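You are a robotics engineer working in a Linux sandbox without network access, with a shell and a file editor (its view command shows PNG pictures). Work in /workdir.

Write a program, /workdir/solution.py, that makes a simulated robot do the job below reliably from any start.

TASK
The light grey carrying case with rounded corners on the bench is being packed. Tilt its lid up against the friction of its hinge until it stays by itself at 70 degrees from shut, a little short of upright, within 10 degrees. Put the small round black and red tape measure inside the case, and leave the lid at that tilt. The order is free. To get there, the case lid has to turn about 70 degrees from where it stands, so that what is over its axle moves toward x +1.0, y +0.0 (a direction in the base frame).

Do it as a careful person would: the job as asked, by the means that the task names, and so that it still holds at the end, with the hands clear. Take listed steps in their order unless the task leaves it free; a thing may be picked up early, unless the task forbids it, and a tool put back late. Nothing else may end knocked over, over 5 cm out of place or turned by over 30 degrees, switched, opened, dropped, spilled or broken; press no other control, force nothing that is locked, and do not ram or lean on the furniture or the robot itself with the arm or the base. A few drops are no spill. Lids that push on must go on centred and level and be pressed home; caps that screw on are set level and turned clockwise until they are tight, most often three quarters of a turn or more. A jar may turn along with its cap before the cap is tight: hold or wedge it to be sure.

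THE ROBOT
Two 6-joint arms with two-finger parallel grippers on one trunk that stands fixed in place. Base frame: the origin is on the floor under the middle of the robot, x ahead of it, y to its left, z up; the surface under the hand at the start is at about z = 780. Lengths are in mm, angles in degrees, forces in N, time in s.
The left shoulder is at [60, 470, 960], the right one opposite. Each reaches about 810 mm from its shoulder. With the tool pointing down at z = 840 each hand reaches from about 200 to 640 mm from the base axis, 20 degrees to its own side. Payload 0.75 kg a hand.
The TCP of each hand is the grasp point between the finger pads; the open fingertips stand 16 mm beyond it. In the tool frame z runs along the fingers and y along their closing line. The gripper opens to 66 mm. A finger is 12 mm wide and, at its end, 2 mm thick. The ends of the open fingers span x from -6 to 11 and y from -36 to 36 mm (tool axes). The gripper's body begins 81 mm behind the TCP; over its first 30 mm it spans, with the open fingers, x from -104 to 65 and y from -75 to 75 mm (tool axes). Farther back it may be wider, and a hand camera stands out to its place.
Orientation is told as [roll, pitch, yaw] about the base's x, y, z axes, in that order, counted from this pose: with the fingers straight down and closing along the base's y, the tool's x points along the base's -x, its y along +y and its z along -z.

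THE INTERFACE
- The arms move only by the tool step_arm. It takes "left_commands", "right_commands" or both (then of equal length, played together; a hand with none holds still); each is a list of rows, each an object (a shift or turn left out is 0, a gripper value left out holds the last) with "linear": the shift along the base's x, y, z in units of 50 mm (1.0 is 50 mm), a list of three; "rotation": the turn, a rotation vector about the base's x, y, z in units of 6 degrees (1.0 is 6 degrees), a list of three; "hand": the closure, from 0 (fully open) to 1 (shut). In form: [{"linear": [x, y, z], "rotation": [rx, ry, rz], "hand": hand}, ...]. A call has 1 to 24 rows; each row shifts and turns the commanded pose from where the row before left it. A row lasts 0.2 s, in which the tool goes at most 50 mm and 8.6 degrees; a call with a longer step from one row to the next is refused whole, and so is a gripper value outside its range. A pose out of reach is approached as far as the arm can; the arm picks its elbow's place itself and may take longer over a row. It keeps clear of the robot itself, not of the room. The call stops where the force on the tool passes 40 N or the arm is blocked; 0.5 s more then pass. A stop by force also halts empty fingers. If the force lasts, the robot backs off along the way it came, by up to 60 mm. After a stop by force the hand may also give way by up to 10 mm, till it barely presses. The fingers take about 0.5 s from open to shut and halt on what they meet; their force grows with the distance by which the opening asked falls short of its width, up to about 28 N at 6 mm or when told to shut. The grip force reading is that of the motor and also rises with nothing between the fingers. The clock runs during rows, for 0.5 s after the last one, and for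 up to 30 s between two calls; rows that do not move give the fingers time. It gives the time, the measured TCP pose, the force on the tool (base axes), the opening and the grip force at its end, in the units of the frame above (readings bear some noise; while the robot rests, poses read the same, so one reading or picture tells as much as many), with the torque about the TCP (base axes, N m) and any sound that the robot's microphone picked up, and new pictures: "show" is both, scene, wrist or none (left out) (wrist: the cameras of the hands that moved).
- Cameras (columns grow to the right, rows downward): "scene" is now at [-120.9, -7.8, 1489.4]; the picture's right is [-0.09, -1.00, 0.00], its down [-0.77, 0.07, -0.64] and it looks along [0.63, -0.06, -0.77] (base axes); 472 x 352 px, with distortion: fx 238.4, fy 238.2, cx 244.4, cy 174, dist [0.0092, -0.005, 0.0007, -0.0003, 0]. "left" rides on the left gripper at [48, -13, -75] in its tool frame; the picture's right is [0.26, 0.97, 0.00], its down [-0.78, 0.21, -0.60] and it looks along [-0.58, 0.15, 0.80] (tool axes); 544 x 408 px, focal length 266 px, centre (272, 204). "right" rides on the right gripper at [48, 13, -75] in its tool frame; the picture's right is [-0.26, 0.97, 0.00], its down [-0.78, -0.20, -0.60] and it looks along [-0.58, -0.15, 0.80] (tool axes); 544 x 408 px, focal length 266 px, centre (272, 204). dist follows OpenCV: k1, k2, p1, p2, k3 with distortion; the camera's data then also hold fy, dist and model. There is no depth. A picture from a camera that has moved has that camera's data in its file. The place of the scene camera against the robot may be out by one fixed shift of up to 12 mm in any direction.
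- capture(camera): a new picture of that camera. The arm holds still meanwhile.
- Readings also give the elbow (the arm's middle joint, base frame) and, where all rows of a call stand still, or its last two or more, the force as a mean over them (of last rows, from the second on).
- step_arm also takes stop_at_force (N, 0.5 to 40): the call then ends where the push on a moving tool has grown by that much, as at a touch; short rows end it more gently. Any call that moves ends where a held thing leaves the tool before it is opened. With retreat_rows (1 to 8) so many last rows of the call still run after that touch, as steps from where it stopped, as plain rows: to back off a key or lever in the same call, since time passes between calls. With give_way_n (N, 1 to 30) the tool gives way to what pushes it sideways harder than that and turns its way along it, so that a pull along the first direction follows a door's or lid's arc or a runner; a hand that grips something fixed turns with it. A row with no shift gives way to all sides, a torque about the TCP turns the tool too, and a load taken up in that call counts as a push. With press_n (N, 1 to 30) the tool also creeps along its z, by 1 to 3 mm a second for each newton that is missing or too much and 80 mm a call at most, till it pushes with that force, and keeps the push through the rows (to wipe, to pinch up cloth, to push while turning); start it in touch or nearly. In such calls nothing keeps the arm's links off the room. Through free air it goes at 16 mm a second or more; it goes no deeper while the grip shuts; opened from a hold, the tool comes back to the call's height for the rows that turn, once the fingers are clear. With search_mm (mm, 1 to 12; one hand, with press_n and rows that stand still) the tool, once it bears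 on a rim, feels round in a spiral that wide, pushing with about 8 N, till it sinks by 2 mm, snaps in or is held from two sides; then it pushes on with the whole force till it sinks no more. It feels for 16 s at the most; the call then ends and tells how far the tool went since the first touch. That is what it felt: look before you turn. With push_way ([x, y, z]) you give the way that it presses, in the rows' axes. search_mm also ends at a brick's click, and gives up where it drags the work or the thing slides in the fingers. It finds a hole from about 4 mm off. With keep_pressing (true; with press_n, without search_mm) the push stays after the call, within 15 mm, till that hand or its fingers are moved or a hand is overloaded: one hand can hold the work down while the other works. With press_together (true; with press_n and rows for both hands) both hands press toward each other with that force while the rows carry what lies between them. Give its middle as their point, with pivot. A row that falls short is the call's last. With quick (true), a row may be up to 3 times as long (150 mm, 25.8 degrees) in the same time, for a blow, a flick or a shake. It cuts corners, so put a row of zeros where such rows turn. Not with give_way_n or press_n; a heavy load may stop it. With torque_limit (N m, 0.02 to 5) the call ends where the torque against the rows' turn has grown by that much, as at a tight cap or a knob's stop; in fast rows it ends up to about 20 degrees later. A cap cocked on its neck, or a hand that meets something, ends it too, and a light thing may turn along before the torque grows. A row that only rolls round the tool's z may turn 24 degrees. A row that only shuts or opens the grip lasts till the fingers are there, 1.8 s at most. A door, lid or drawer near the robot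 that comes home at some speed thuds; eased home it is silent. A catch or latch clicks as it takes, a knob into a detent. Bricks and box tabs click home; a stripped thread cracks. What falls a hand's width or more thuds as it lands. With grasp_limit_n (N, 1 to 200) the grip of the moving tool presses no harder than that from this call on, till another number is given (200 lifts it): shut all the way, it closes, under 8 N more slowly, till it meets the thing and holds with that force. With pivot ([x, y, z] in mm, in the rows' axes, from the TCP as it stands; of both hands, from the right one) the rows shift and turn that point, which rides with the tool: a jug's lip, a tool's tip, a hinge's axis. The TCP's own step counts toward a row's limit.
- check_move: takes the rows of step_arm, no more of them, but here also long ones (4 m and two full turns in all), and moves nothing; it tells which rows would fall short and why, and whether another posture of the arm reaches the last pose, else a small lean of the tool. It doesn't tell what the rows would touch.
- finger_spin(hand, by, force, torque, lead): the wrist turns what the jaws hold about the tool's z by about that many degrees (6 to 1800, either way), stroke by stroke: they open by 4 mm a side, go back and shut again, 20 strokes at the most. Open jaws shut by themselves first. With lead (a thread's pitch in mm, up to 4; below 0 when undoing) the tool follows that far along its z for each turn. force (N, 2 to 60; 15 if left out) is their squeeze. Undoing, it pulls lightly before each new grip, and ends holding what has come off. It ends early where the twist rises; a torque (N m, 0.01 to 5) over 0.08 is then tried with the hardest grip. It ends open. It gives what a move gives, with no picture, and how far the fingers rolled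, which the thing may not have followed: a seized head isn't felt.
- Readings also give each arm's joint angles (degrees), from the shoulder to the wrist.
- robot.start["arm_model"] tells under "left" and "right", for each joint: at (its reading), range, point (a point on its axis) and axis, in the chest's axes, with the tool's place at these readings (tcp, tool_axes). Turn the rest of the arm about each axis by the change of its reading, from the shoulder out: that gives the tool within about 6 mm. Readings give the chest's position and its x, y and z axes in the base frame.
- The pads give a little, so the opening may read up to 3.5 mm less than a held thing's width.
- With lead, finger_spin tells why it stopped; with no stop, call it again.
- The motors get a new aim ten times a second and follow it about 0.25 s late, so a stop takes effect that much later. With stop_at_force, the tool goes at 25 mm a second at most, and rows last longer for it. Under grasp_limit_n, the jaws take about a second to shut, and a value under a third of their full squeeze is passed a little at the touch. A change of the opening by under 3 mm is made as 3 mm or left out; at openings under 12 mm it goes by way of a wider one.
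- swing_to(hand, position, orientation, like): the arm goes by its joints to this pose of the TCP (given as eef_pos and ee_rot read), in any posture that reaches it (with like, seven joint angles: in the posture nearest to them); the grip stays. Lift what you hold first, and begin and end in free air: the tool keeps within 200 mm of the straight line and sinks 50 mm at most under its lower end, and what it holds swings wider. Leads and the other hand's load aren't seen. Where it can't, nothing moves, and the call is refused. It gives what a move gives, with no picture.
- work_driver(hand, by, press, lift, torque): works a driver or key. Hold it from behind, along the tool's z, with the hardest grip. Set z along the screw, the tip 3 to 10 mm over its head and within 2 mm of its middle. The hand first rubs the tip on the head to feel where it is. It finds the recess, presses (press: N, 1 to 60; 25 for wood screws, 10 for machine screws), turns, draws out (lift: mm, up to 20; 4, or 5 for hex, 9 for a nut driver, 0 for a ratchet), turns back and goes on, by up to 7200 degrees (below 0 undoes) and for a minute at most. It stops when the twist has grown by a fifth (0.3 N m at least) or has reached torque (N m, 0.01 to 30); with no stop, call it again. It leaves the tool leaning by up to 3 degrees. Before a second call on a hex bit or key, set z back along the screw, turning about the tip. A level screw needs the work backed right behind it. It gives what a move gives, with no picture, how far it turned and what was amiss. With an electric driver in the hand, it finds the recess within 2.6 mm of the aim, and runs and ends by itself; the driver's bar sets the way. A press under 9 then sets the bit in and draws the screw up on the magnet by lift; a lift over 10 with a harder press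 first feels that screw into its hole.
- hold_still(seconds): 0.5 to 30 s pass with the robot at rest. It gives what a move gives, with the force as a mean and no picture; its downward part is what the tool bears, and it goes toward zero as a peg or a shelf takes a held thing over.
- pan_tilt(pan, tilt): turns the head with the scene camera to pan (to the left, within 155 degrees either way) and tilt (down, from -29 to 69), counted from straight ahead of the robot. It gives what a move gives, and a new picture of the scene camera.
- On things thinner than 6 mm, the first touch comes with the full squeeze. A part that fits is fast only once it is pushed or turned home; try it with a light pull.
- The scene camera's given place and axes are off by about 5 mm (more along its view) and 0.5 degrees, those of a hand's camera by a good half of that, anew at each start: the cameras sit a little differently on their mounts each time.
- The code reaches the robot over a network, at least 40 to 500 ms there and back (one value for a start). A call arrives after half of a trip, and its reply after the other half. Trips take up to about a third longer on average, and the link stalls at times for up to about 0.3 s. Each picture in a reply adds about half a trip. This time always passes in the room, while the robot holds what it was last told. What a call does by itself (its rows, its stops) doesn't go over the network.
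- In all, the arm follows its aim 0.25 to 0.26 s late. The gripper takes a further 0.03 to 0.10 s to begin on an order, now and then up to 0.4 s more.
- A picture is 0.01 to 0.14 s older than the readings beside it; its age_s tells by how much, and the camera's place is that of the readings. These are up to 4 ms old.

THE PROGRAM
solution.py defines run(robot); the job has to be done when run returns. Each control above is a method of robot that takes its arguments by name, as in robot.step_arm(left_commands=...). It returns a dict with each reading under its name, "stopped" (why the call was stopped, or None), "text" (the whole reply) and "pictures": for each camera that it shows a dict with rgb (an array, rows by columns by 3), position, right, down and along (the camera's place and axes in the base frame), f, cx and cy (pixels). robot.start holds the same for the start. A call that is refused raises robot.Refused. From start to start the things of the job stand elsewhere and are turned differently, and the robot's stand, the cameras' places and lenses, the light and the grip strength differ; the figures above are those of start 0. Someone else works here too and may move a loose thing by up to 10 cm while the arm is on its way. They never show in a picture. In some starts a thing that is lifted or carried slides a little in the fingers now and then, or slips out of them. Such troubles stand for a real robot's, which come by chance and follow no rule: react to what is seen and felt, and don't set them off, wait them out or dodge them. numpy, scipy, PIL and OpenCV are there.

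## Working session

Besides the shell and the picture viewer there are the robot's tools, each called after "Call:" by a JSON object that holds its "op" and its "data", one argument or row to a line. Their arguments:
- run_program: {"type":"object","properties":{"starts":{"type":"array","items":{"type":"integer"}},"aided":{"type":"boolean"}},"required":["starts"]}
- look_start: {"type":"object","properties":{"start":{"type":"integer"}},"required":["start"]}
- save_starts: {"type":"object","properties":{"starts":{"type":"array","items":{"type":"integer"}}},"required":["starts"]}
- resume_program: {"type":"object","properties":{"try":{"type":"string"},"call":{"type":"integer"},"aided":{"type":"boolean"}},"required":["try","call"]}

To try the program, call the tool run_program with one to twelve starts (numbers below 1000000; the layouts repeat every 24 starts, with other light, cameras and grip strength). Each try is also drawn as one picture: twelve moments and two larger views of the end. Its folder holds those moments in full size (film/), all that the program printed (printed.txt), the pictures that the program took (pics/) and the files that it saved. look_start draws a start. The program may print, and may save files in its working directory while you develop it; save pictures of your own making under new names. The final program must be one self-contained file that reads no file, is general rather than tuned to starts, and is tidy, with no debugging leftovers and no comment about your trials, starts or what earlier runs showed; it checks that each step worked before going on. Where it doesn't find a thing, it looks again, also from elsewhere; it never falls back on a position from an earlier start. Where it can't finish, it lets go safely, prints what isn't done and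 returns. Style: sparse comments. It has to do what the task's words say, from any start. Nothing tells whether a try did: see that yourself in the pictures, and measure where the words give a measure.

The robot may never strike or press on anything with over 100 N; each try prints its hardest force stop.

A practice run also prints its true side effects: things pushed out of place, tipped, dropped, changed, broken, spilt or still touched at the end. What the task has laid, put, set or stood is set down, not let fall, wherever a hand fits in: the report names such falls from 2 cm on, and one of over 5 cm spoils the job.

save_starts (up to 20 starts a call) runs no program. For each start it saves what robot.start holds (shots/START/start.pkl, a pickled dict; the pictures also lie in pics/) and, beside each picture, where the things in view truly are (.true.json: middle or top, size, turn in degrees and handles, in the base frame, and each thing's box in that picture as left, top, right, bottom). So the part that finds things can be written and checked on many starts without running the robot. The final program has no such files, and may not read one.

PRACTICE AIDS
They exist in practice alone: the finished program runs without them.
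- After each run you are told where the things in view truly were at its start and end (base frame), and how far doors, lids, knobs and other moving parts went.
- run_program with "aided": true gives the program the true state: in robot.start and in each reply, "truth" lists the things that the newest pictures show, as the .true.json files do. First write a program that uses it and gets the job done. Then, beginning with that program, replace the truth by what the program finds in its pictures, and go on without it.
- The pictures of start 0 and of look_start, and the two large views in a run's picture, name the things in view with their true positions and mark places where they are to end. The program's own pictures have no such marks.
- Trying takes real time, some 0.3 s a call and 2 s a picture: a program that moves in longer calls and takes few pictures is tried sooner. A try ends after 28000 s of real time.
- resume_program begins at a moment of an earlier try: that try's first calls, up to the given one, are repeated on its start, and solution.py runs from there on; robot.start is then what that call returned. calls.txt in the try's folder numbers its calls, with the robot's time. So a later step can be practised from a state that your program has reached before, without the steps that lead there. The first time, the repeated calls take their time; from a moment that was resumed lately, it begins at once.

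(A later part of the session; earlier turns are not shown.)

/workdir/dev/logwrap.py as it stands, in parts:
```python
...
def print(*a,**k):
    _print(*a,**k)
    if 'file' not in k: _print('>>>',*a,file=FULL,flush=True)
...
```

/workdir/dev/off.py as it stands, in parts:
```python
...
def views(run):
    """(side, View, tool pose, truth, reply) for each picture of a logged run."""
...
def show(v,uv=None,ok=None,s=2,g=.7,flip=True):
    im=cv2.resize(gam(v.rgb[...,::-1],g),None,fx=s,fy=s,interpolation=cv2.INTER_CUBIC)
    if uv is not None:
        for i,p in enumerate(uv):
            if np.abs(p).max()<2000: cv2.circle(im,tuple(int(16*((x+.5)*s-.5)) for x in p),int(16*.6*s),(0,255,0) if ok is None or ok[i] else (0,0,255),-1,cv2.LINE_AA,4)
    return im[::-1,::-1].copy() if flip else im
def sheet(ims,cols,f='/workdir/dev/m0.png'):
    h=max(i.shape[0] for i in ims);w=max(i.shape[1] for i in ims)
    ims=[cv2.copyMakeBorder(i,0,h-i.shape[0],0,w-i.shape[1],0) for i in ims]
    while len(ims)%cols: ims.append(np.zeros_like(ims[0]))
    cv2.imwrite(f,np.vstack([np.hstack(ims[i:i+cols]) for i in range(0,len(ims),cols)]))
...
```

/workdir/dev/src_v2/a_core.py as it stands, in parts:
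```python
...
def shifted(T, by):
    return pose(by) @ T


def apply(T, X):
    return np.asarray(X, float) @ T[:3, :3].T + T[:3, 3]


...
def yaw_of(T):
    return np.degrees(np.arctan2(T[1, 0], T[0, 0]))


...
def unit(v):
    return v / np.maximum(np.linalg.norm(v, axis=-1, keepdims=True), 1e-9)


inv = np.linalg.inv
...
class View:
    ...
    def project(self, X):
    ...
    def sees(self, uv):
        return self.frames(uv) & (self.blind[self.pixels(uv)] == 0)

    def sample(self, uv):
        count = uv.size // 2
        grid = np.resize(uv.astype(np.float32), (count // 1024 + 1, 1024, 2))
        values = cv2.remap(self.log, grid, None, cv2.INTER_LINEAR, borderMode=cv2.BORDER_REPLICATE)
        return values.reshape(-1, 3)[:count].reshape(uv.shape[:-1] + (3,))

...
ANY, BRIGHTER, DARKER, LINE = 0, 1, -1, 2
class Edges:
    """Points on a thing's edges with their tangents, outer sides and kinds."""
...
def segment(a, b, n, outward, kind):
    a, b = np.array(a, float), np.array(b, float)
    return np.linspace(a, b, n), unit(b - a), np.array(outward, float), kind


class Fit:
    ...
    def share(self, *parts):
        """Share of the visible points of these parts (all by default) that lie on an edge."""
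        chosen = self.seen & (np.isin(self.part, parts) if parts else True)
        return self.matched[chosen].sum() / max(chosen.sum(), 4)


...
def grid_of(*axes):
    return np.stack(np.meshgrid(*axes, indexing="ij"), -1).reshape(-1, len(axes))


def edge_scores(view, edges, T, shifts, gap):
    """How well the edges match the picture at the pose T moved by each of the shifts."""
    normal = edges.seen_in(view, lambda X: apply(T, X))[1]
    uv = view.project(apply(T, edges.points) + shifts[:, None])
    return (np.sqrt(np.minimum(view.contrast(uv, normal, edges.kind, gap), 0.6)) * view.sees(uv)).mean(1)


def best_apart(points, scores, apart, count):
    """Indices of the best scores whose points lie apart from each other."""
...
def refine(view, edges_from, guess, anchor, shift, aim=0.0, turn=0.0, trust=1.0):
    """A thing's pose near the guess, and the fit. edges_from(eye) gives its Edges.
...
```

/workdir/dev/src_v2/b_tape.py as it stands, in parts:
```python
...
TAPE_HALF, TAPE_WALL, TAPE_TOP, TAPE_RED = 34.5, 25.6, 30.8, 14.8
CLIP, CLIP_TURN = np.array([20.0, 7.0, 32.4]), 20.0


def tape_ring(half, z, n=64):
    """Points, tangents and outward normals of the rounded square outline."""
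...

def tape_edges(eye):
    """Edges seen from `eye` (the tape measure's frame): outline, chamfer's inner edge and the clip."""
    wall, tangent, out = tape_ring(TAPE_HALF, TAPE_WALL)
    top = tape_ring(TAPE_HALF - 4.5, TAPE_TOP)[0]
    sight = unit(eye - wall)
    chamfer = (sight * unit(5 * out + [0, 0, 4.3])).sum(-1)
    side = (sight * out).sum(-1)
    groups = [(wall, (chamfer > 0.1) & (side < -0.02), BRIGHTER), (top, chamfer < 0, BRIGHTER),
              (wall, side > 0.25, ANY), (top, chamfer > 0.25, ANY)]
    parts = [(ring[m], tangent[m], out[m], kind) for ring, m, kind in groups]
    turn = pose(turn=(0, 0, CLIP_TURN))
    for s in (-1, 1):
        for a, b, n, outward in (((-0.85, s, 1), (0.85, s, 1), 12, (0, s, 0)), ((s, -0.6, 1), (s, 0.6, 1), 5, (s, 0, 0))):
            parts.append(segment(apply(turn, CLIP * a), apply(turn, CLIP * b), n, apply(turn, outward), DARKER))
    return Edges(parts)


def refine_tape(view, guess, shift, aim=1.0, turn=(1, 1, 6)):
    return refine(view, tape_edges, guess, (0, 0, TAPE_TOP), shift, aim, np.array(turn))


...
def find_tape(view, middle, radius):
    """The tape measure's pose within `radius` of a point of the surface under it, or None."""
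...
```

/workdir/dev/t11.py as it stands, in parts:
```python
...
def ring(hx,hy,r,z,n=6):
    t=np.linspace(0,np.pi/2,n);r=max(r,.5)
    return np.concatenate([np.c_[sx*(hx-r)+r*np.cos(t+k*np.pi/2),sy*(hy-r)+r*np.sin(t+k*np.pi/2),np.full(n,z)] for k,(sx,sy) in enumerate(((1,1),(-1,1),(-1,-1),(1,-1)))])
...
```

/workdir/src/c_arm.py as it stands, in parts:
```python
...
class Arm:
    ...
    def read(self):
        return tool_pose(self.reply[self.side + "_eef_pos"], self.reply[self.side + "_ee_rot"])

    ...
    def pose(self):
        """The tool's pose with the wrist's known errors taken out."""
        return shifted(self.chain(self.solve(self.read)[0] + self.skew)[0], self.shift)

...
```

View /workdir/runs/018_start20/film.png

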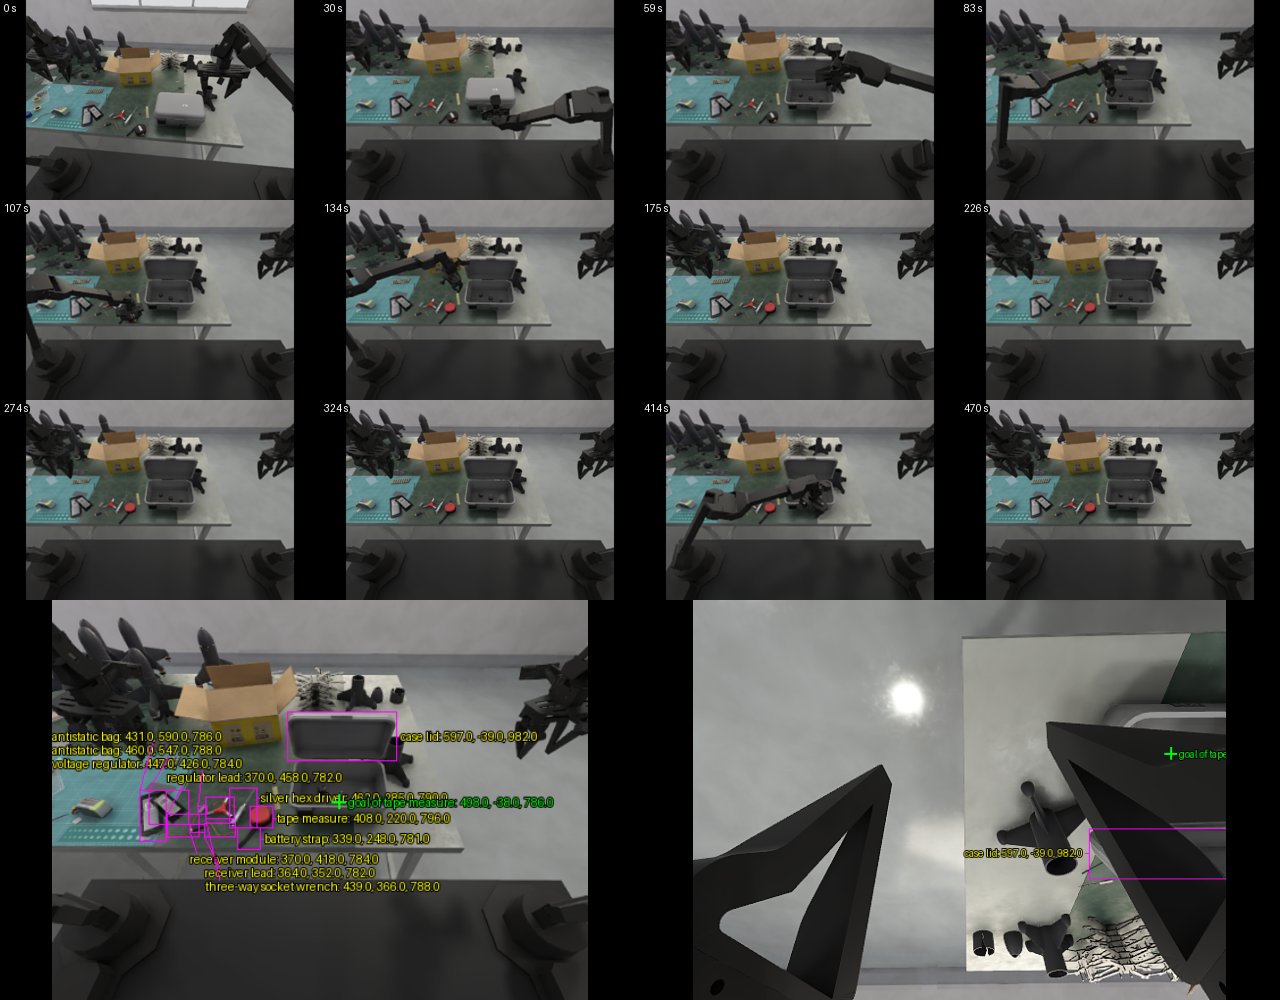

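```bash
cd /workdir; for f in $(grep -l "left the tool\|not in the hand" runs/*/full.txt); do echo == $f; grep -B9 -A3 "left the tool;\|not in the hand" $f | sed 's/\[.stop.*//; s/None//g' | cut -c1-190 | head -16; done
```

```text
== runs/017_start18/full.txt
[44] tape [419.7 123.1 782.4] tip [-13.1  -0.7  12. ] [-0.2 -0.5  1.9] 0.81
[45]     t 96.3 l [420.1, 135.3, 811.2] [0.5, -10.2, -83.2] F [-2.9, 4.4, 3.9] w 66.1 0.0 q [40, 34, 90, 9, 48, -48]  
[46]     t 97.4 l [419.5, 136.5, 810.9] [0.4, -9.6, -83.1] F [-5.9, 6.8, 1.8] w 66.1 0.1 q [40, 34, 90, 8, 49, -48]  
[47]     t 98.5 l [418.8, 137.9, 810.6] [0.3, -9.1, -83.0] F [-12.8, 12.3, 1.9] w 66.1 0.0 q [40, 34, 90, 8, 49, -47]  
[48]     t 100.1 l [418.6, 137.2, 810.5] [0.3, -9.1, -83.1] F [-4.3, 6.5, 4.2] w 63.2 31.3 q [40, 34, 90, 8, 49, -47]  
[48]    TRUE tape measure [420.0, 122.0, 796.0] -87.0 1 
[49]     t 102.0 l [417.5, 137.7, 826.4] [-0.1, -8.7, -83.1] F [-2.2, 1.6, -10.0] w 63.2 31.8 q [40, 32, 89, 8, 52, -47]  
[49]    TRUE tape measure [419.0, 123.0, 812.0] -87.0 1 
[50] tape [417.3 122.9 797.7] tip [-16.   -0.8  11.6] [0.2 0.7 2.1] 0.85
[51]     t 105.0 l [417.4, 136.0, 935.5] [0.3, -9.2, -83.4] F [-2.4, 1.7, -1.4] w 0.0 22.6 q [41, 24, 81, 6, 68, -45] stopped in row 7 (left hand): the held thing left the tool; the commande
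[51]    TRUE tape measure [424.0, 132.0, 796.0] -84.0 1 
>>> Trouble: the left arm stopped: stopped in row 7 (left hand): the held thing left the tool; the commanded pose is now the measured one
[52]     t 106.5 l [416.1, 152.7, 957.2] [0.2, -11.0, -84.4] F [14.6, -12.2, 0.2] w 0.0 22.7 q [38, 20, 84, 8, 69, -48]  
[53]     t 108.3 l [415.8, 153.4, 957.2] [0.1, -11.0, -84.4] F [10.3, -9.9, -1.7] w 65.9 0.0 q [38, 20, 84, 8, 69, -48]  
[54]     t 111.7 l [305.3, 397.4, 1162.3] [-1.0, -1.3, -14.3] F [0.4, -1.6, -8.5] w 65.9 0.0 q [16, -17, 88, 1, 108, 2]  
== runs/018_start19/full.txt
[52]     t 108.4 l [336.7, 195.9, 807.3] [-0.2, -7.7, -43.9] F [-6.6, 5.3, 2.6] w 66.0 0.0 q [45, 20, 117, 0, 36, 1]  
[52]    TRUE tape measure [345.0, 187.0, 795.0] -45.0 0 
[53]     t 109.5 l [335.7, 197.1, 807.1] [-0.2, -7.1, -43.9] F [-7.2, 7.2, 1.9] w 66.0 0.0 q [45, 20, 117, 0, 36, 1]  
[53]    TRUE tape measure [345.0, 188.0, 795.0] -46.0 0 
[54]     t 111.2 l [335.8, 196.8, 807.1] [-0.2, -7.1, -43.8] F [-6.1, 5.4, 2.2] w 64.2 32.6 q [45, 20, 117, 0, 37, 1]  
[54]    TRUE tape measure [345.0, 188.0, 796.0] -46.0 0 
[55]     t 112.9 l [334.5, 196.3, 824.6] [-0.2, -6.9, -43.8] F [-2.9, 2.9, -11.8] w 64.0 32.3 q [45, 17, 116, 0, 40, 1]  
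[55]    TRUE tape measure [344.0, 187.0, 813.0] -46.0 0 
[56] tape [344.3 187.2 796.7] tip [-14.9  -0.8  11.5] [-0.2  0.5  1.9] 0.86
[57]     t 115.5 l [336.7, 195.9, 886.3] [0.2, -7.3, -44.0] F [6.2, -5.5, 1.9] w 0.0 25.7 q [45, 10, 112, 0, 50, 1] stopped in row 4 (left hand): the held thing left the tool; the commanded 
[57]    TRUE tape measure [344.0, 188.0, 795.0] -45.0 0 
>>> Trouble: the left arm: stopped in row 4 (left hand): the held thing left the tool; the commanded pose is now the measured one
[58]     t 117.4 l [326.7, 206.3, 944.5] [1.1, -8.5, -43.7] F [0.5, 1.5, -9.4] w 0.0 25.7 q [45, 2, 111, -2, 59, 2]  
[59]     t 119.7 l [326.9, 206.1, 944.7] [1.1, -8.5, -43.7] F [-1.3, 1.4, -1.2] w 66.0 0.1 q [45, 2, 111, -2, 59, 2]  
[60]     t 122.7 l [302.9, 401.4, 1156.3] [1.6, -0.4, -13.7] F [-0.1, -0.9, -9.5] w 66.0 0.1 q [17, -18, 90, -2, 108, 3]  
== runs/018_start20/full.txt
[47] tape [346.3 202.5 779.2] tip [-14.1   0.3  11.4] [-0.   0.  -1.1] 0.82
[48]     t 105.3 l [335.7, 201.5, 806.8] [1.5, -5.6, 15.4] F [-8.9, 8.1, 3.1] w 66.1 0.0 q [47, 22, 113, -8, 44, 68]  
[49]     t 106.4 l [334.5, 201.1, 806.3] [1.5, -5.3, 15.5] F [-8.4, 8.5, 2.1] w 66.1 0.1 q [47, 22, 113, -8, 44, 68]  
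[50]     t 107.5 l [333.1, 200.9, 806.4] [1.6, -4.9, 15.5] F [-8.2, 8.0, 1.1] w 66.1 0.1 q [47, 22, 113, -7, 45, 68]  
[51]     t 109.2 l [333.1, 200.9, 806.5] [1.7, -4.8, 15.5] F [-5.7, 5.5, 2.6] w 62.8 32.9 q [47, 22, 113, -7, 45, 68]  
[51]    TRUE tape measure [346.0, 196.0, 796.0] 16.0 0 
[52]     t 111.0 l [331.7, 201.1, 824.3] [1.9, -4.4, 15.5] F [0.0, -0.2, -11.8] w 62.8 32.6 q [47, 20, 112, -6, 48, 67]  
[52]    TRUE tape measure [345.0, 197.0, 814.0] 16.0 0 
[53] tape [345.3 203.4 796.8] tip [-17.    0.   10.9] [-0.1  1.4 -0.1] 0.78
[54]     t 114.0 l [331.2, 199.3, 927.0] [1.2, -4.3, 14.8] F [2.5, -3.0, 2.6] w 0.0 25.8 q [47, 9, 105, -5, 65, 64] stopped in row 7 (left hand): the held thing left the tool; the commanded 
[54]    TRUE tape measure [408.0, 220.0, 796.0] -158.0 179 
>>> Trouble: the left arm: stopped in row 7 (left hand): the held thing left the tool; the commanded pose is now the measured one
[55]     t 115.3 l [314.3, 191.4, 948.5] [-0.6, -6.2, 15.2] F [10.4, -11.4, -2.2] w 0.0 25.3 q [50, 5, 106, -6, 66, 68]  
[56]     t 118.1 l [314.2, 191.5, 948.5] [-0.6, -6.1, 15.2] F [-1.6, 2.8, -0.6] w 66.1 0.0 q [50, 5, 106, -6, 66, 68]  
[57]     t 121.0 l [303.9, 394.3, 1155.1] [-3.2, 1.6, -17.6] F [-9.8, 2.4, -11.2] w 66.1 0.0 q [15, -16, 88, 3, 109, -2]  
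== runs/018_start24/full.txt
[46]    TRUE tape measure [339.0, 143.0, 795.0] -158.0 0 
[47] tape [341.1 146.6 779.6] tip [-13.   -0.4  13.1] [-0.3 -0.1  2.4] 0.99
[48]     t 110.7 l [331.4, 141.3, 810.4] [0.5, -8.9, 25.3] F [-3.1, 2.6, 3.0] w 66.1 0.0 q [55, 27, 102, -12, 50, 87]  
[48]    TRUE tape measure [340.0, 143.0, 795.0] -158.0 0 
[49]     t 111.9 l [329.3, 140.4, 810.0] [0.4, -8.3, 25.3] F [-5.8, 7.8, 2.7] w 66.1 0.0 q [55, 27, 102, -11, 50, 87]  
[50]     t 113.7 l [329.5, 140.3, 810.0] [0.4, -8.2, 25.2] F [-4.1, 4.7, 5.0] w 64.4 21.5 q [54, 27, 102, -11, 50, 87]  
[51]     t 115.5 l [329.1, 142.3, 826.5] [1.0, -8.1, 25.3] F [0.1, 0.5, -12.1] w 64.4 21.9 q [54, 25, 102, -10, 53, 86]  
[51]    TRUE tape measure [339.0, 145.0, 812.0] -158.0 1 
[52] tape [340.8 149.1 796. ] tip [-14.8  -1.   13. ] [-0.5  0.9  2.7] 0.97
[53]     t 118.7 l [331.1, 141.9, 905.9] [0.2, -8.2, 25.2] F [3.1, -4.6, 3.0] w 0.0 17.3 q [54, 18, 97, -9, 64, 83] stopped in row 5 (left hand): the held thing left the tool; the commanded 
[53]    TRUE tape measure [331.0, 140.0, 795.0] -162.0 0 
>>> Trouble: the left arm: stopped in row 5 (left hand): the held thing left the tool; the commanded pose is now the measured one
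[54]     t 120.5 l [317.1, 133.1, 950.9] [-0.9, -8.7, 25.8] F [1.5, 0.6, -9.3] w 0.0 17.4 q [57, 14, 93, -9, 71, 85]  
[55]     t 122.5 l [317.4, 132.7, 953.5] [-1.0, -8.7, 25.9] F [-0.3, 0.4, -7.9] w 65.8 0.0 q [57, 14, 93, -9, 71, 85]  
[56]     t 125.9 l [296.6, 399.0, 1161.2] [-0.2, 0.9, -12.8] F [1.7, -2.5, -8.5] w 65.8 0.1 q [16, -18, 89, 0, 110, 4]  
```

```bash
cd /workdir; cat dev/x1.py; for r in 012_start2 012_start3 013_start2 017_start2 017_start18; do echo == $r; grep -n " w 6[0-4]\| tape \[" runs/$r/full.txt 2>/dev/null | sed 's/\[.stop.*//; s/None//g; s/ F \[.*\] w / w /; s/ q \[.*//' | cut -c1-120 | tail -22; done
```

```text
REPLAY=('/workdir/runs/013_start4/log.pkl',61)
def swung(T, by, down):
    return shifted(T @ pose(WRIST, (0, by, 0)) @ pose(-WRIST), (0, 0, -down))
def let_go(self):
    arm=self.left
    held=self.held
    tape=arm.pose@self.held
    self.held=None
    arm.grip(0)
    start=arm.pose
    def look():
        note('rel',apply(arm.pose,TIP)-apply(start,TIP))
        v=arm.look()
        for g in (tape,arm.pose@held):
            t,f=refine_tape(v,g,3,0.7,(4,4,4))
            note('t',apply(inv(t)@arm.pose,TIP),f.share(),f.matched.sum())
    for _ in range(7):
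        arm.follow([swung(arm.command,1.5,7)],3)
        note('step',apply(arm.pose,TIP)-apply(start,TIP))
        if (apply(arm.pose,TIP)-apply(start,TIP))[2]<-5: break
    look()
    arm.go(shifted(backed_out(arm.pose,2),(0,0,18)),6,within=5)
    look()
    raise SystemExit
Job.let_go=let_go
== 012_start2
== 012_start3
59:[35] tape [342.  135.3 778. ] tip [-27.5   2.8 107.1] [ 0.7 -0.8  0.4] 0.82
63:[39] tape [343.2 136.4 778.4] tip [-35.4  -1.   46.2] [ 0.1 -0.2 -0.2] 0.84
65:[41] tape [344.3 136.9 778.4] tip [-35.6   0.1  10.3] [-0.1  0.   0.9] 0.84
67:[43] tape [344.3 136.7 778.7] tip [-21.2   1.8  10. ] [-0.  -0.1 -2.1] 0.82
70:[45] tape [345.8 138.9 778.6] tip [-14.    0.8   9.6] [ 0.3  0.2 -3.2] 0.79
75:[48] tape [343.5 140.7 796.6] tip [-12.6   0.1   8.1] [-0.4 -0.5 -2.2] 0.71
76:[49]     t 120.0 l [335.7, 133.1, 928.2] [1.0, -7.0, 34.8] w 62.5 33.0
78:[50]     t 122.2 l [378.9, 102.8, 927.8] [-6.3, -19.0, 0.2] w 62.5 32.6
80:[51] tape [398.7  99.5 904.6] tip [-16.    2.4  10.3] [ 0.1 -0.7 -7.9] 0.72
82:[52]     t 125.6 l [441.2, -20.9, 915.2] [-7.0, -17.7, -0.2] w 62.5 32.2
84:[53] tape [460.7 -24.8 891.4] tip [-16.2   2.6  10.5] [ 0.2 -0.5 -8.1] 0.77
87:[54]     t 129.1 l [447.6, -20.7, 919.4] [-7.4, -17.8, 0.3] w 62.5 32.1
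89:[55]     t 131.3 l [451.8, -24.8, 862.1] [-7.9, -14.2, 0.2] w 61.4 28.7
91:[56]     t 132.3 l [450.1, -21.8, 856.0] [-6.9, -13.8, -0.5] w 61.4 28.7
93:[57] tape [470.  -25.4 830.7] tip [-18.2   3.6  10.8] [ -0.2  -0.8 -11.3] 0.75
95:[58]     t 135.2 l [451.3, -20.5, 823.9] [-6.5, -11.6, -0.6] w 61.4 28.7
97:[59]     t 136.2 l [453.1, -24.8, 831.6] [-7.5, -11.7, -0.8] w 61.4 29.6
99:[60]     t 138.0 l [453.4, -22.6, 815.2] [-6.9, -11.3, -0.9] w 61.4 29.2
105:[62] tape [471.1 -25.2 784.9] tip [-18.    3.3  13.6] [ -5.8  -3.4 -11.5] 0.72
108:[64] tape [477.7 -25.1 782.5] tip [-30.6  14.7  10.8] [ -6.1  -5.6 -22.9] 0.63
== 013_start2
60:[35] tape [395.9 152.6 779. ] tip [-26.6  -2.2 109.4] [-0.7 -0.   0.5] 0.87
62:[37] tape [395.9 152.9 778.8] tip [-34.   -1.   44.6] [-0.1  0.  -0.5] 0.87
64:[39] tape [396.2 153.3 779. ] tip [-33.4  -0.8   9.7] [0.4 0.  0.4] 0.85
68:[43] tape [395.8 153.1 778.9] tip [-21.1   0.8  10.7] [ 0.2 -0.  -0.3] 0.93
71:[45] tape [397.9 151.  779.1] tip [-13.2   0.2   8.9] [ 0.   0.2 -1.6] 0.81
76:[48] tape [397.3 152.4 793.6] tip [-13.1   0.2   9. ] [-0.   0.2 -1.3] 0.75
79:[50]     t 101.1 l [386.6, 113.6, 920.5] [-5.5, -19.9, 4.7] w 64.8 29.3
81:[51] tape [403.  107.2 902.2] tip [-13.7   0.6   9.6] [ 0.3  1.7 -2.1] 0.84
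83:[52]     t 104.1 l [449.0, -14.8, 905.2] [-5.2, -18.1, 3.3] w 64.8 29.7
85:[53] tape [467.2 -19.1 886.7] tip [-13.9   0.7   9.7] [ 0.5  1.9 -2.2] 0.9
88:[54]     t 106.8 l [452.1, -16.4, 913.2] [-5.9, -18.7, 3.4] w 64.8 29.6
90:[55]     t 109.2 l [458.4, -16.2, 855.4] [-6.0, -15.1, 3.2] w 64.8 29.2
93:[56] tape [475.6 -20.8 835.3] tip [-13.9   0.6   9.8] [ 0.6  2.  -2.1] 0.95
94:[57]     t 111.1 l [458.2, -13.9, 821.6] [-5.2, -12.4, 2.9] w 62.0 32.0
96:[58]     t 112.1 l [461.0, -17.2, 823.9] [-5.8, -12.8, 3.0] w 62.0 32.5
98:[59]     t 113.7 l [461.6, -17.9, 813.8] [-5.8, -12.2, 2.6] w 62.0 32.6
== 017_start2
60:[35] tape [395.9 152.3 779. ] tip [-28.6  -3.9 108.7] [-0.6  0.6  0.1] 0.91
62:[37] tape [396.1 153.  778.8] tip [-34.   -0.7  44.9] [-0.3 -0.1 -0.6] 0.89
66:[41] tape [395.9 152.8 778.8] tip [-33.1  -0.8  11.6] [ 0.3 -0.2  0.4] 0.86
69:[44] tape [395.9 153.2 779.1] tip [-21.3  -0.5  12.3] [-0.1 -0.1 -0. ] 0.96
72:[46] tape [398.  151.7 778.6] tip [-12.4   0.5  11.9] [-0.1  0.5 -3.4] 0.97
76:[49]     t 97.6 l [393.2, 161.4, 809.2] [-3.7, -4.6, -59.3] w 64.5 32.6
84:[55]     t 104.5 l [392.0, 163.2, 808.7] [-3.7, -3.8, -59.3] w 62.9 33.4
86:[56]     t 106.3 l [390.7, 163.2, 824.5] [-4.0, -3.0, -59.3] w 62.9 33.0
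88:[57] tape [395.8 151.5 794.3] tip [-16.3   1.4  11.8] [ 0.1  2.7 -4.4] 0.77
89:[58]     t 108.7 l [391.2, 162.9, 927.7] [-4.0, -3.0, -59.3] w 62.9 32.9
91:[59]     t 112.6 l [385.3, 104.0, 925.9] [-5.8, -31.4, -85.5] w 62.9 32.5
93:[60] tape [383.3  83.1 902.2] tip [-16.4   1.2  11.9] [-0.1  2.6 -3.9] 0.92
95:[61]     t 115.4 l [472.2, 3.7, 914.8] [-6.5, -31.3, -84.8] w 62.9 32.6
97:[62] tape [471.9 -18.8 891.7] tip [-16.5   1.4  12.2] [-0.   2.8 -4.1] 0.85
100:[63]     t 118.8 l [473.5, 2.4, 919.4] [-5.8, -31.4, -85.2] w 62.9 32.4
102:[64]     t 121.2 l [478.4, 0.6, 864.5] [-5.5, -27.7, -85.3] w 62.9 32.7
104:[65] tape [478.1 -20.7 840.3] tip [-16.5   1.4  12.1] [ 0.   2.9 -3.9] 0.88
105:[66]     t 123.3 l [480.5, 0.8, 831.6] [-5.2, -25.4, -85.1] w 62.9 32.5
107:[67]     t 124.9 l [482.7, -0.5, 820.8] [-4.7, -24.9, -85.6] w 62.9 33.0
== 017_start18
75:[48]     t 100.1 l [418.6, 137.2, 810.5] [0.3, -9.1, -83.1] w 63.2 31.3
77:[49]     t 102.0 l [417.5, 137.7, 826.4] [-0.1, -8.7, -83.1] w 63.2 31.8
79:[50] tape [417.3 122.9 797.7] tip [-16.   -0.8  11.6] [0.2 0.7 2.1] 0.85
98:[63] tape [421.8 131.7 781.7] tip [-22.9  -0.2 107.8] [-1.1 -1.   0.5] 0.91
101:[66] tape [422.  131.  781.7] tip [-34.1   0.2  45.8] [-0.7  0.3 -0.2] 0.84
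103:[68] tape [422.1 131.  781.9] tip [-33.9  -0.5  12.2] [-0.5 -0.3  0.2] 0.83
105:[70] tape [422.4 130.8 781.9] tip [-21.8   0.3  12.1] [-0.2 -0.  -0.3] 0.8
108:[72] tape [423.5 127.6 782.2] tip [-12.8  -0.7  11.6] [-0.  -0.8  2.7] 0.74
112:[76]     t 156.4 l [423.0, 141.4, 810.5] [0.4, -9.5, -81.7] w 64.4 31.6
113:[77]     t 158.2 l [422.9, 142.1, 827.5] [0.2, -9.1, -81.6] w 64.4 32.1
115:[78] tape [423.  129.1 799.3] tip [-14.1  -1.   11. ] [0.1 0.3 2.7] 0.85
116:[79]     t 160.8 l [424.1, 140.6, 929.8] [0.1, -9.1, -82.0] w 64.4 31.4
118:[80]     t 166.8 l [378.9, 103.2, 924.8] [-3.1, -21.5, 1.5] w 60.7 29.8
120:[81] tape [404.3 100.1 904.6] tip [-19.6  -4.4  11.1] [ 0.6 -2.1 12.3] 0.9
122:[82]     t 169.7 l [436.6, -23.0, 907.8] [-3.0, -20.3, 0.6] w 60.7 30.0
124:[83] tape [462.5 -24.8 887.1] tip [-19.7  -4.4  11.3] [ 0.7 -2.1 12.3] 0.96
127:[84]     t 177.0 l [470.3, -1.0, 926.2] [-2.0, -32.3, -87.0] w 60.7 29.5
129:[85]     t 179.3 l [470.0, -4.5, 864.8] [-1.1, -27.6, -88.6] w 60.7 28.6
131:[86] tape [468.2 -31.3 840.7] tip [-19.8  -4.5  11.3] [ 0.5 -2.3 12.5] 0.91
132:[87]     t 181.8 l [475.1, -5.3, 825.7] [-0.5, -25.0, -88.9] w 60.7 29.5
134:[88]     t 182.8 l [477.7, -9.7, 829.7] [-0.3, -25.8, -88.5] w 60.7 29.1
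136:[89]     t 184.6 l [478.4, -8.5, 825.9] [-0.4, -24.7, -88.6] w 60.7 29.8
```

```bash
cd /workdir; cat runs/018_start21/full.txt | sed 's/\[.stop.*//; s/None//g' | cut -c1-150 | grep -v "survey\|case\|lid" | sed -n '22,70p'
```

```text
[23]     t 45.9 r [388.1, -10.4, 981.5] [-25.6, -77.5, 44.5] F [-10.4, -4.5, -6.2] w 4.6 0.5 q [70, 26, 102, -105, 53, 123]  
[24]     t 47.9 r [423.9, -13.3, 1028.3] [-22.0, -73.5, 40.1] F [-6.8, 0.8, -5.8] w 4.1 0.0 q [66, 22, 94, -94, 46, 106]  
[25]     t 49.9 r [469.4, -23.6, 1054.9] [-18.7, -69.8, 35.0] F [-9.7, -15.7, -1.8] w 4.3 0.1 q [60, 23, 85, -81, 43, 89]  
[26]     t 51.2 r [494.8, -28.4, 1067.8] [-17.9, -67.3, 33.0] F [-10.1, -15.6, -4.4] w 4.3 0.0 q [57, 25, 78, -72, 42, 78]  
[27]     t 52.8 r [523.0, -33.2, 1080.4] [-17.7, -65.7, 31.7] F [-12.0, -17.7, -5.5] w 4.3 0.0 q [54, 27, 70, -64, 43, 68]  
[28]     t 54.8 r [447.1, -25.8, 1069.2] [-15.2, -65.9, 30.1] F [11.1, 17.7, -0.5] w 4.3 0.1 q [62, 20, 84, -71, 47, 81]  
[29]     t 57.8 r [315.0, -109.4, 1085.9] [-5.5, -37.4, 18.8] F [6.9, 15.9, 4.6] w 4.3 0.1 q [68, 1, 92, -34, 69, 59]  
[30]     t 59.8 r [313.8, -109.9, 1085.3] [-5.6, -37.1, 18.9] F [3.9, 9.3, -0.7] w 65.9 0.1 q [68, 1, 92, -34, 69, 59]  
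[31]     t 62.8 r [301.3, -442.0, 1144.3] [-7.1, -1.2, 15.1] F [-8.9, -1.3, -11.5] w 65.9 0.0 q [12, -21, 95, -7, 104, -4]  
[33]     t 76.1 l [375.0, 149.2, 988.4] [-1.2, -9.1, -50.3] F [-10.1, 11.2, -1.8] w 65.9 0.1 q [45, 13, 88, 2, 71, -6]  
[35]     t 81.3 l [431.2, 71.1, 940.6] [-1.6, -8.8, -68.0] F [-14.3, 15.9, -4.6] w 65.9 0.1 q [45, 35, 62, 5, 76, -24]  
[36] contents [221, 23]
[37]     t 87.1 l [353.8, 241.0, 954.6] [0.5, 0.3, -43.7] F [11.0, -9.8, 0.3] w 65.9 0.1 q [38, 6, 103, -1, 71, -5]  
[38] spot [412.3 179.1 780. ] [412.6 176.6 779.6]
[39]     t 90.2 l [397.6, 194.9, 905.9] [-0.7, -7.1, -48.6] F [-10.0, 9.2, 1.0] w 65.9 0.1 q [38, 16, 99, 2, 58, -12]  
[40] tape [413.2 176.3 779.1] tip [-24.8  -0.  110.4] [-0.4  0.  -0.1] 0.7
[41]     t 92.3 l [388.6, 204.1, 840.4] [-0.6, -7.0, -48.6] F [1.6, -1.9, 6.0] w 65.9 0.1 q [38, 20, 107, 3, 46, -12]  
[42]     t 93.3 l [391.4, 201.6, 839.5] [-0.6, -7.1, -48.6] F [-11.1, 8.7, 0.9] w 65.9 0.0 q [38, 21, 106, 3, 46, -12]  
[43] tape [413.6 176.5 779.3] tip [-34.5  -0.1  43.8] [-0.5 -0.1 -0.5] 0.64
[44]     t 95.2 l [391.7, 200.0, 808.0] [-0.4, -7.3, -48.5] F [2.5, -0.7, 6.0] w 65.9 0.1 q [38, 25, 107, 2, 41, -12]  
[45] tape [413.8 176.9 779. ] tip [-32.9  -1.   12.5] [-0.2 -0.5 -0.5] 0.58
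[45] tape [413.7 176.9 779.1] tip [-32.8  -1.1  12.4] [-0.2 -0.5 -0.4] 0.57
>>> Trouble: the tape measure is not where it was
[46]     t 98.7 l [396.3, 197.0, 942.7] [-0.8, -6.7, -48.1] F [-0.3, -0.1, -8.6] w 65.9 0.1 q [38, 13, 96, 2, 65, -11]  
[47]     t 101.7 l [300.1, 402.8, 1158.7] [0.4, -0.4, -11.5] F [1.6, -1.3, -7.5] w 65.9 0.0 q [16, -18, 90, 0, 108, 4]  
[49]     t 115.0 l [378.5, 151.0, 984.6] [-0.5, -7.6, -48.4] F [-10.0, 9.1, -2.4] w 65.9 0.0 q [45, 14, 87, 1, 72, -4]  
[51]     t 120.0 l [433.0, 74.5, 944.8] [-0.7, -8.3, -68.0] F [-14.1, 15.5, -4.0] w 65.9 0.0 q [45, 35, 61, 4, 77, -24]  
[52] contents [272, 88]
[53]     t 125.3 l [350.9, 240.8, 955.4] [0.3, 0.0, -43.5] F [11.1, -9.4, -1.0] w 65.9 0.1 q [38, 5, 104, 0, 71, -5]  
[54] spot [412.7 179.3 780. ] [412.7 176.9 779.8]
[55]     t 128.3 l [398.1, 195.2, 901.5] [-0.7, -6.7, -49.2] F [-9.8, 7.7, 0.8] w 65.9 0.1 q [38, 17, 99, 2, 58, -12]  
[56] tape [413.2 176.3 779.2] tip [-25.    0.6 105.9] [-0.2  0.3 -1.1] 0.67
[57]     t 130.4 l [393.4, 200.1, 842.7] [-0.4, -7.3, -48.1] F [1.8, -1.4, 6.0] w 65.9 0.1 q [38, 21, 106, 2, 46, -12]  
[58]     t 131.4 l [391.5, 201.6, 840.6] [-0.5, -7.1, -48.5] F [4.7, -2.8, 2.8] w 65.9 0.1 q [38, 21, 106, 2, 46, -12]  
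[59] tape [413.4 176.9 779.2] tip [-33.9  -0.3  45. ] [-0.2 -0.2 -0.2] 0.67
[60]     t 133.5 l [389.8, 202.0, 807.6] [-0.6, -6.9, -48.3] F [1.0, -1.3, 6.0] w 65.9 0.0 q [38, 25, 108, 3, 41, -12]  
[61]     t 134.4 l [389.5, 202.0, 806.1] [-0.6, -6.8, -48.3] F [-10.0, 7.7, 3.3] w 65.9 0.0 q [38, 25, 108, 3, 41, -12]  
[62]     t 135.4 l [390.1, 201.3, 806.4] [-0.5, -6.9, -48.3] F [-1.7, 2.5, -4.3] w 65.9 0.1 q [38, 25, 107, 3, 41, -12]  
[63] tape [413.5 177.  779. ] tip [-34.8  -1.4  10.8] [-0.4 -0.2 -0.3] 0.58
[63] tape [413.5 177.  779. ] tip [-34.8  -1.4  10.9] [-0.4 -0.2 -0.2] 0.58
>>> Trouble: the tape measure is not where it was
[64]     t 138.9 l [396.6, 198.4, 943.6] [-0.2, -6.9, -48.8] F [0.6, -0.9, -8.8] w 65.9 0.2 q [38, 13, 96, 2, 64, -11]  
[65]     t 141.9 l [302.3, 402.9, 1157.7] [0.8, -0.2, -12.0] F [0.6, -0.9, -6.8] w 65.9 0.0 q [16, -18, 90, -1, 108, 4]  
[67]     t 155.2 l [379.0, 154.5, 989.5] [-0.5, -7.8, -48.4] F [-8.4, 10.5, -2.4] w 65.9 0.0 q [44, 13, 87, 1, 72, -5]  
[69]     t 160.4 l [432.1, 71.8, 937.9] [-1.0, -8.4, -67.9] F [-13.5, 14.7, -4.0] w 65.9 0.0 q [45, 35, 62, 4, 76, -23]  
[70] contents [261, 60]
[71]     t 165.8 l [350.8, 239.3, 956.8] [0.6, 0.4, -43.6] F [10.8, -10.1, -1.1] w 65.9 0.1 q [39, 6, 103, -1, 72, -5]  
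[72] spot [408.7 177.5 780. ] [412.5 176.8 779.9]
[73]     t 168.9 l [392.2, 197.7, 906.1] [-0.6, -6.5, -48.2] F [-10.4, 7.9, 1.3] w 65.9 0.1 q [39, 15, 100, 2, 58, -11]  
```

```bash
cd /workdir; cat > dev/t40.py <<'E'
exec(open('/workdir/dev/off.py').read())
V=views('018_start21');ims=[]
for c,v,P,T,k in V:
    if k in(40,43,45):
        t=T['tape measure'];g=pose((413.5,176.8,779),(0,0,t['yaw']))
        tape=find_tape(v,np.array([413,176,779.]),40)
        if tape is None: tape=g
        tape,f=refine_tape(v,tape,3,0.7)
        print(k,f.share(),[ (i,round(f.share(i),2),int((f.seen&(f.part==i)).sum())) for i in range(8)])
        im=show(v,f.uv[f.seen],f.matched[f.seen],s=2.2,g=.55)
        u=v.project(apply(tape,(0,0,25)));u=(np.array([544,408])-u)*2.2
        x,y=int(np.clip(u[0]-280,0,1196-560)),int(np.clip(u[1]-250,0,897-500));ims.append(im[y:y+500,x:x+560])
V=views('018_start20')
for c,v,P,T,k in V:
    if k in(64,66,70):
        im=show(v,s=4,g=.7)
        u=v.project(np.array([408,224,800.]));u=(np.array([544,408])-u)*4
        x,y=int(np.clip(u[0]-280,0,2176-560)),int(np.clip(u[1]-250,0,1632-500));ims.append(im[y:y+500,x:x+560])
sheet(ims,3)
E
python3 dev/t40.py
```

```text
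40 0.9689922480620154 [(0, np.float64(1.0), 42), (1, np.float64(0.0), 0), (2, np.float64(1.0), 8), (3, np.float64(0.91), 45), (4, np.float64(1.0), 12), (5, np.float64(1.0), 5), (6, np.float64(1.0), 12), (7, np.float64(1.0), 5)]
43 0.9256198347107438 [(0, np.float64(1.0), 19), (1, np.float64(0.58), 19), (2, np.float64(1.0), 15), (3, np.float64(0.97), 34), (4, np.float64(1.0), 12), (5, np.float64(1.0), 5), (6, np.float64(1.0), 12), (7, np.float64(1.0), 5)]
45 0.8620689655172413 [(0, np.float64(0.92), 13), (1, np.float64(0.42), 24), (2, np.float64(1.0), 17), (3, np.float64(0.96), 28), (4, np.float64(1.0), 12), (5, np.float64(1.0), 5), (6, np.float64(1.0), 12), (7, np.float64(1.0), 5)]
```

View /workdir/dev/m0.png

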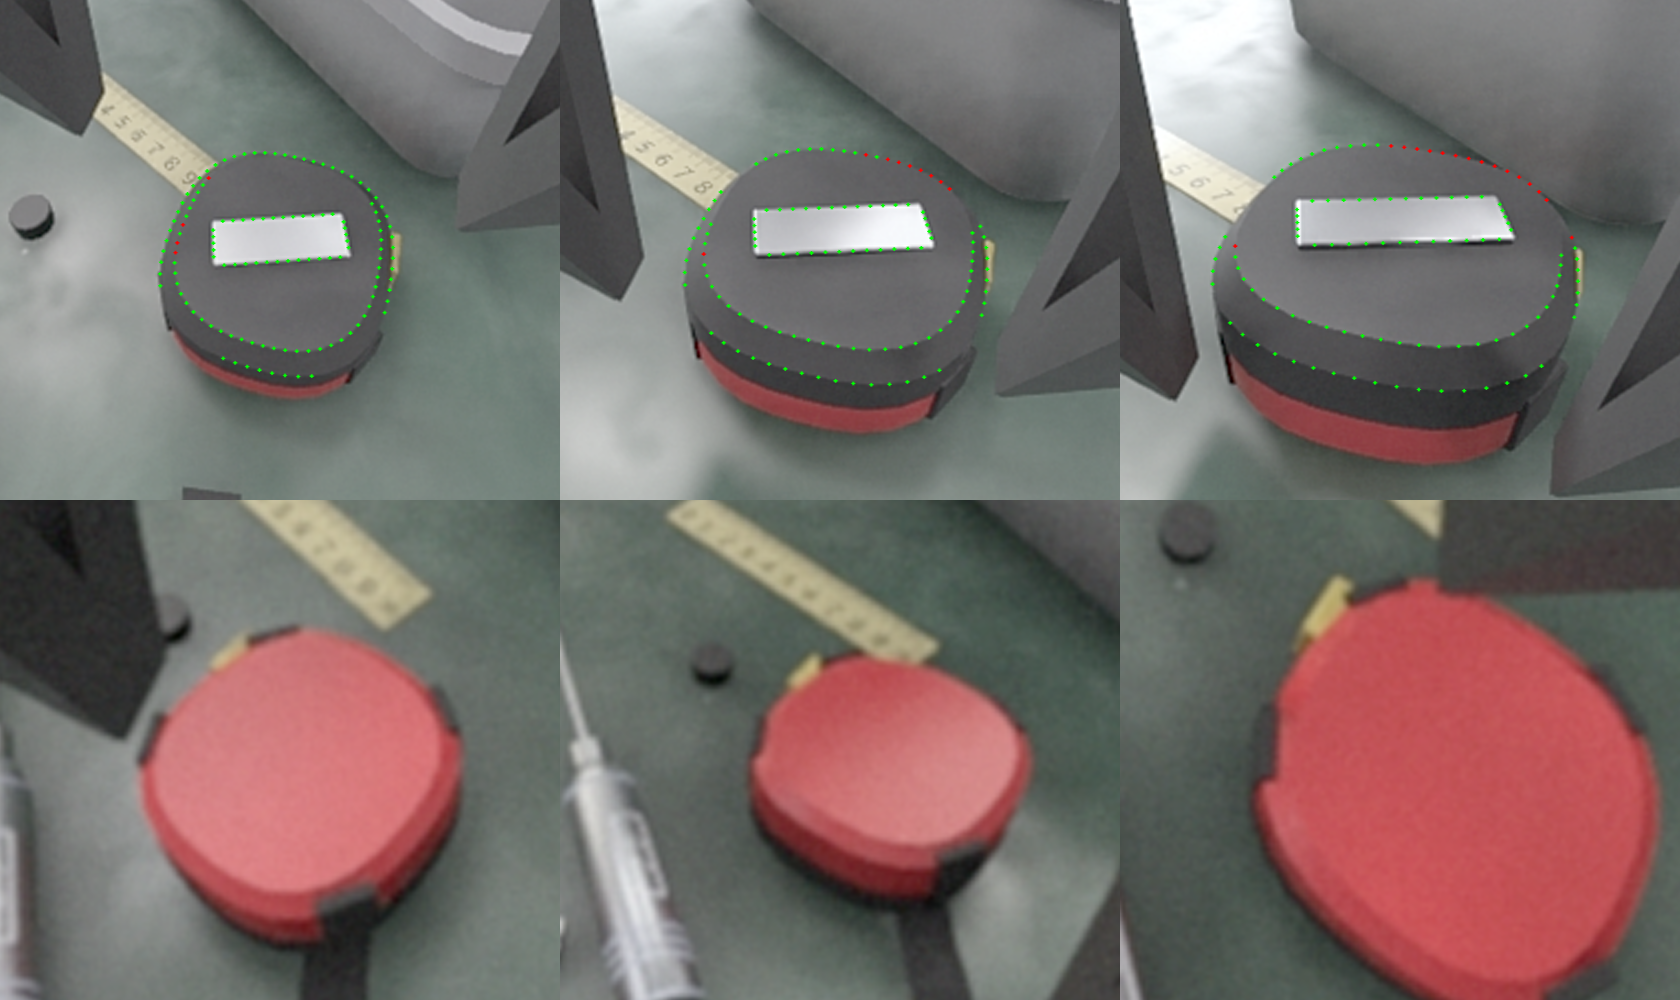

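```bash
cd /workdir; mkdir -p dev/src_v3; cp src/*.py dev/src_v3/; python3 - <<'E'
import re
p='src/b_tape.py';s=open(p).read()
s=s[:s.index('def tape_edges')]+'''def tape_edges(eye, clip):
    """Edges seen from `eye` (z up). clip: how the clip on top is turned, or None where it lies red side up."""
    wall, tangent, out = tape_ring(TAPE_HALF, TAPE_WALL)
    top = tape_ring(TAPE_HALF - 4.5, TAPE_TOP)[0]
    sight = unit(eye - wall)
    chamfer = (sight * unit(5 * out + [0, 0, 4.3])).sum(-1)
    side = (sight * out).sum(-1)
    outline = ANY if clip is None else BRIGHTER
    groups = [(wall, (chamfer > 0.1) & (side < -0.02), outline), (top, chamfer < 0, outline),
              (wall, side > 0.25, ANY), (top, chamfer > 0.25, ANY)]
    if clip is None:
        groups.append((tape_ring(TAPE_HALF, TAPE_TOP - TAPE_RED)[0], side > 0.25, ANY))
    parts = [(ring[m], tangent[m], out[m], kind) for ring, m, kind in groups]
    for s in () if clip is None else (-1, 1):
        turn = pose(turn=(0, 0, clip))
        for a, b, n, outward in (((-0.85, s, 1), (0.85, s, 1), 12, (0, s, 0)), ((s, -0.6, 1), (s, 0.6, 1), 5, (s, 0, 0))):
            parts.append(segment(apply(turn, CLIP * a), apply(turn, CLIP * b), n, apply(turn, outward), DARKER))
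    return Edges(parts)


def refine_tape(view, guess, clip, shift, aim=1.0, turn=(1, 1, 6)):
    return refine(view, lambda eye: tape_edges(eye, clip), guess, (0, 0, TAPE_TOP), shift, aim, np.array(turn))


def two_coloured(view, tape, clip):
    """Share of the near wall's lower half that is red under a black top, or the other way round."""
    wall, _, out = tape_ring(TAPE_HALF, 0.5 * TAPE_RED)
    near = (unit(apply(inv(tape), view.eye) - wall) * out).sum(1) > 0.15
    low, top = (view.project(apply(tape, X)) for X in (wall[near], tape_ring(26, TAPE_TOP)[0]))
    redder = view.sample(low[view.sees(low)]) @ RED - np.median(view.sample(top) @ RED)
    return ((-redder if clip is None else redder) > 0.2).sum() / max(len(redder), 6)


def find_tape(view, middle, radius):
    """The tape measure's pose and clip within `radius` of a point of the surface under it, or None."""
    side = np.arange(-radius - 45, radius + 46, 3.0)
    cells = (grid_of(side, side, [0]) + middle).reshape(len(side), len(side), 3)
    uv = view.project(cells + [0, 0, TAPE_TOP - 2])
    colours = np.where(view.sees(uv)[..., None], view.sample(uv), np.nan)
    cells, nudges = cells[15:-15, 15:-15].reshape(-1, 3), grid_of(np.arange(-8, 9, 2.0), np.arange(-8, 9, 2.0), [0])
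    found = []
    for clip, shade, least in ((CLIP_TURN, colours[..., 1], 0.08), (None, -colours @ RED, 0.2)):
        score = np.zeros_like(shade)
        for angle in np.radians(np.arange(0, 360, 15)):
            inner, outer = (np.roll(shade, np.rint([r * np.cos(angle), r * np.sin(angle)]).astype(int), (0, 1)) for r in (9, 14))
            score += np.nan_to_num(np.clip(outer - inner, -0.3, 0.35) + 0.25 * np.clip(shade - inner, 0, 0.8)) / 24
        score = score[15:-15, 15:-15].ravel()
        for k in best_apart(cells, np.where(score > least, score, -np.inf), 30, 6):
            turns = [pose(cells[k], (0, 0, yaw)) for yaw in range(0, 180, 6)]
            scores = np.array([edge_scores(view, tape_edges(apply(inv(T), view.eye), clip), T, nudges, 1.5) for T in turns])
            for n in best_apart(nudges, scores.max(0), 9, 3):
                tape, fit = refine_tape(view, shifted(turns[scores[:, n].argmax()], nudges[n]), clip, 3, 0.5)
                colour = two_coloured(view, tape, clip)
                if fit.seen.mean() > 0.6 and fit.share() > 0.55 and colour > 0.3:
                    found.append((fit.share() + 0.3 * colour, tape, clip))
    return max(found, key=lambda f: f[0])[1:] if found else None

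'''
s=s.replace("CLIP, CLIP_TURN = np.array([20.0, 7.0, 32.4]), 20.0\n","CLIP, CLIP_TURN = np.array([20.0, 7.0, 32.4]), 20.0\nRED = np.array([1, -0.5, -0.5])\n")
open(p,'w').write(s)
E
cat > dev/t41.py <<'E'
exec(open('/workdir/dev/off.py').read())
import time
ims=[]
V=views('018_start20')
for c,v,P,T,k in V:
    if k in(58,60,64,66,68,70,72):
        t0=time.time();r=find_tape(v,np.array([400,200,780.]),140 if c!='scene' else 280)
        print(k,c,None if r is None else (r[0][:3,3],yaw_of(r[0]),r[1]),time.time()-t0)
        if r is None: continue
        tape,f=refine_tape(v,r[0],r[1],3,0.7)
        print(f.share(),two_coloured(v,tape,None),[ (i,round(float(f.share(i)),2),int((f.seen&(f.part==i)).sum())) for i in range(5)])
        if c=='scene': continue
        im=show(v,f.uv[f.seen],f.matched[f.seen],s=4,g=.7)
        u=v.project(apply(tape,(0,0,20)));u=(np.array([544,408])-u)*4
        x,y=int(np.clip(u[0]-280,0,2176-560)),int(np.clip(u[1]-250,0,1632-500));ims.append(im[y:y+500,x:x+560])
sheet(ims,3)
E
python3 dev/t41.py
```

```text
58 scene (array([423.8, 233.6, 781.2]), np.float64(83.97087015838895), None) 1.7037675380706787
0.7207207207207207 0.7037037037037037 [(0, 1.0, 18), (1, 1.0, 5), (2, 1.0, 24), (3, 0.38, 40), (4, 0.75, 24)]
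60 left None 1.4301767349243164
64 left (array([399.8, 221.7, 779.2]), np.float64(22.02865092212671), None) 1.513942003250122
0.7864077669902912 1.0 [(0, 0.75, 36), (1, 0.0, 0), (2, 0.18, 11), (3, 0.96, 45), (4, 0.82, 11)]
66 left (array([395.6, 217.1, 781. ]), np.float64(20.937606203288503), None) 1.6210968494415283
0.7547169811320755 1.0 [(0, 0.82, 17), (1, 0.77, 13), (2, 0.63, 19), (3, 0.82, 38), (4, 0.68, 19)]
68 left (array([406.6, 223.6, 778.1]), np.float64(24.230543785284492), None) 1.523691177368164
0.7272727272727273 1.0 [(0, 1.0, 17), (1, 0.8, 15), (2, 0.42, 19), (3, 0.88, 40), (4, 0.42, 19)]
70 left (array([398.9, 220.9, 784. ]), np.float64(107.2855095088633), None) 1.7151572704315186
0.7411764705882353 1.0 [(0, 0.73, 33), (1, 0.0, 0), (2, 0.0, 0), (3, 0.75, 52), (4, 0.0, 0)]
72 left None 1.3632872104644775
```

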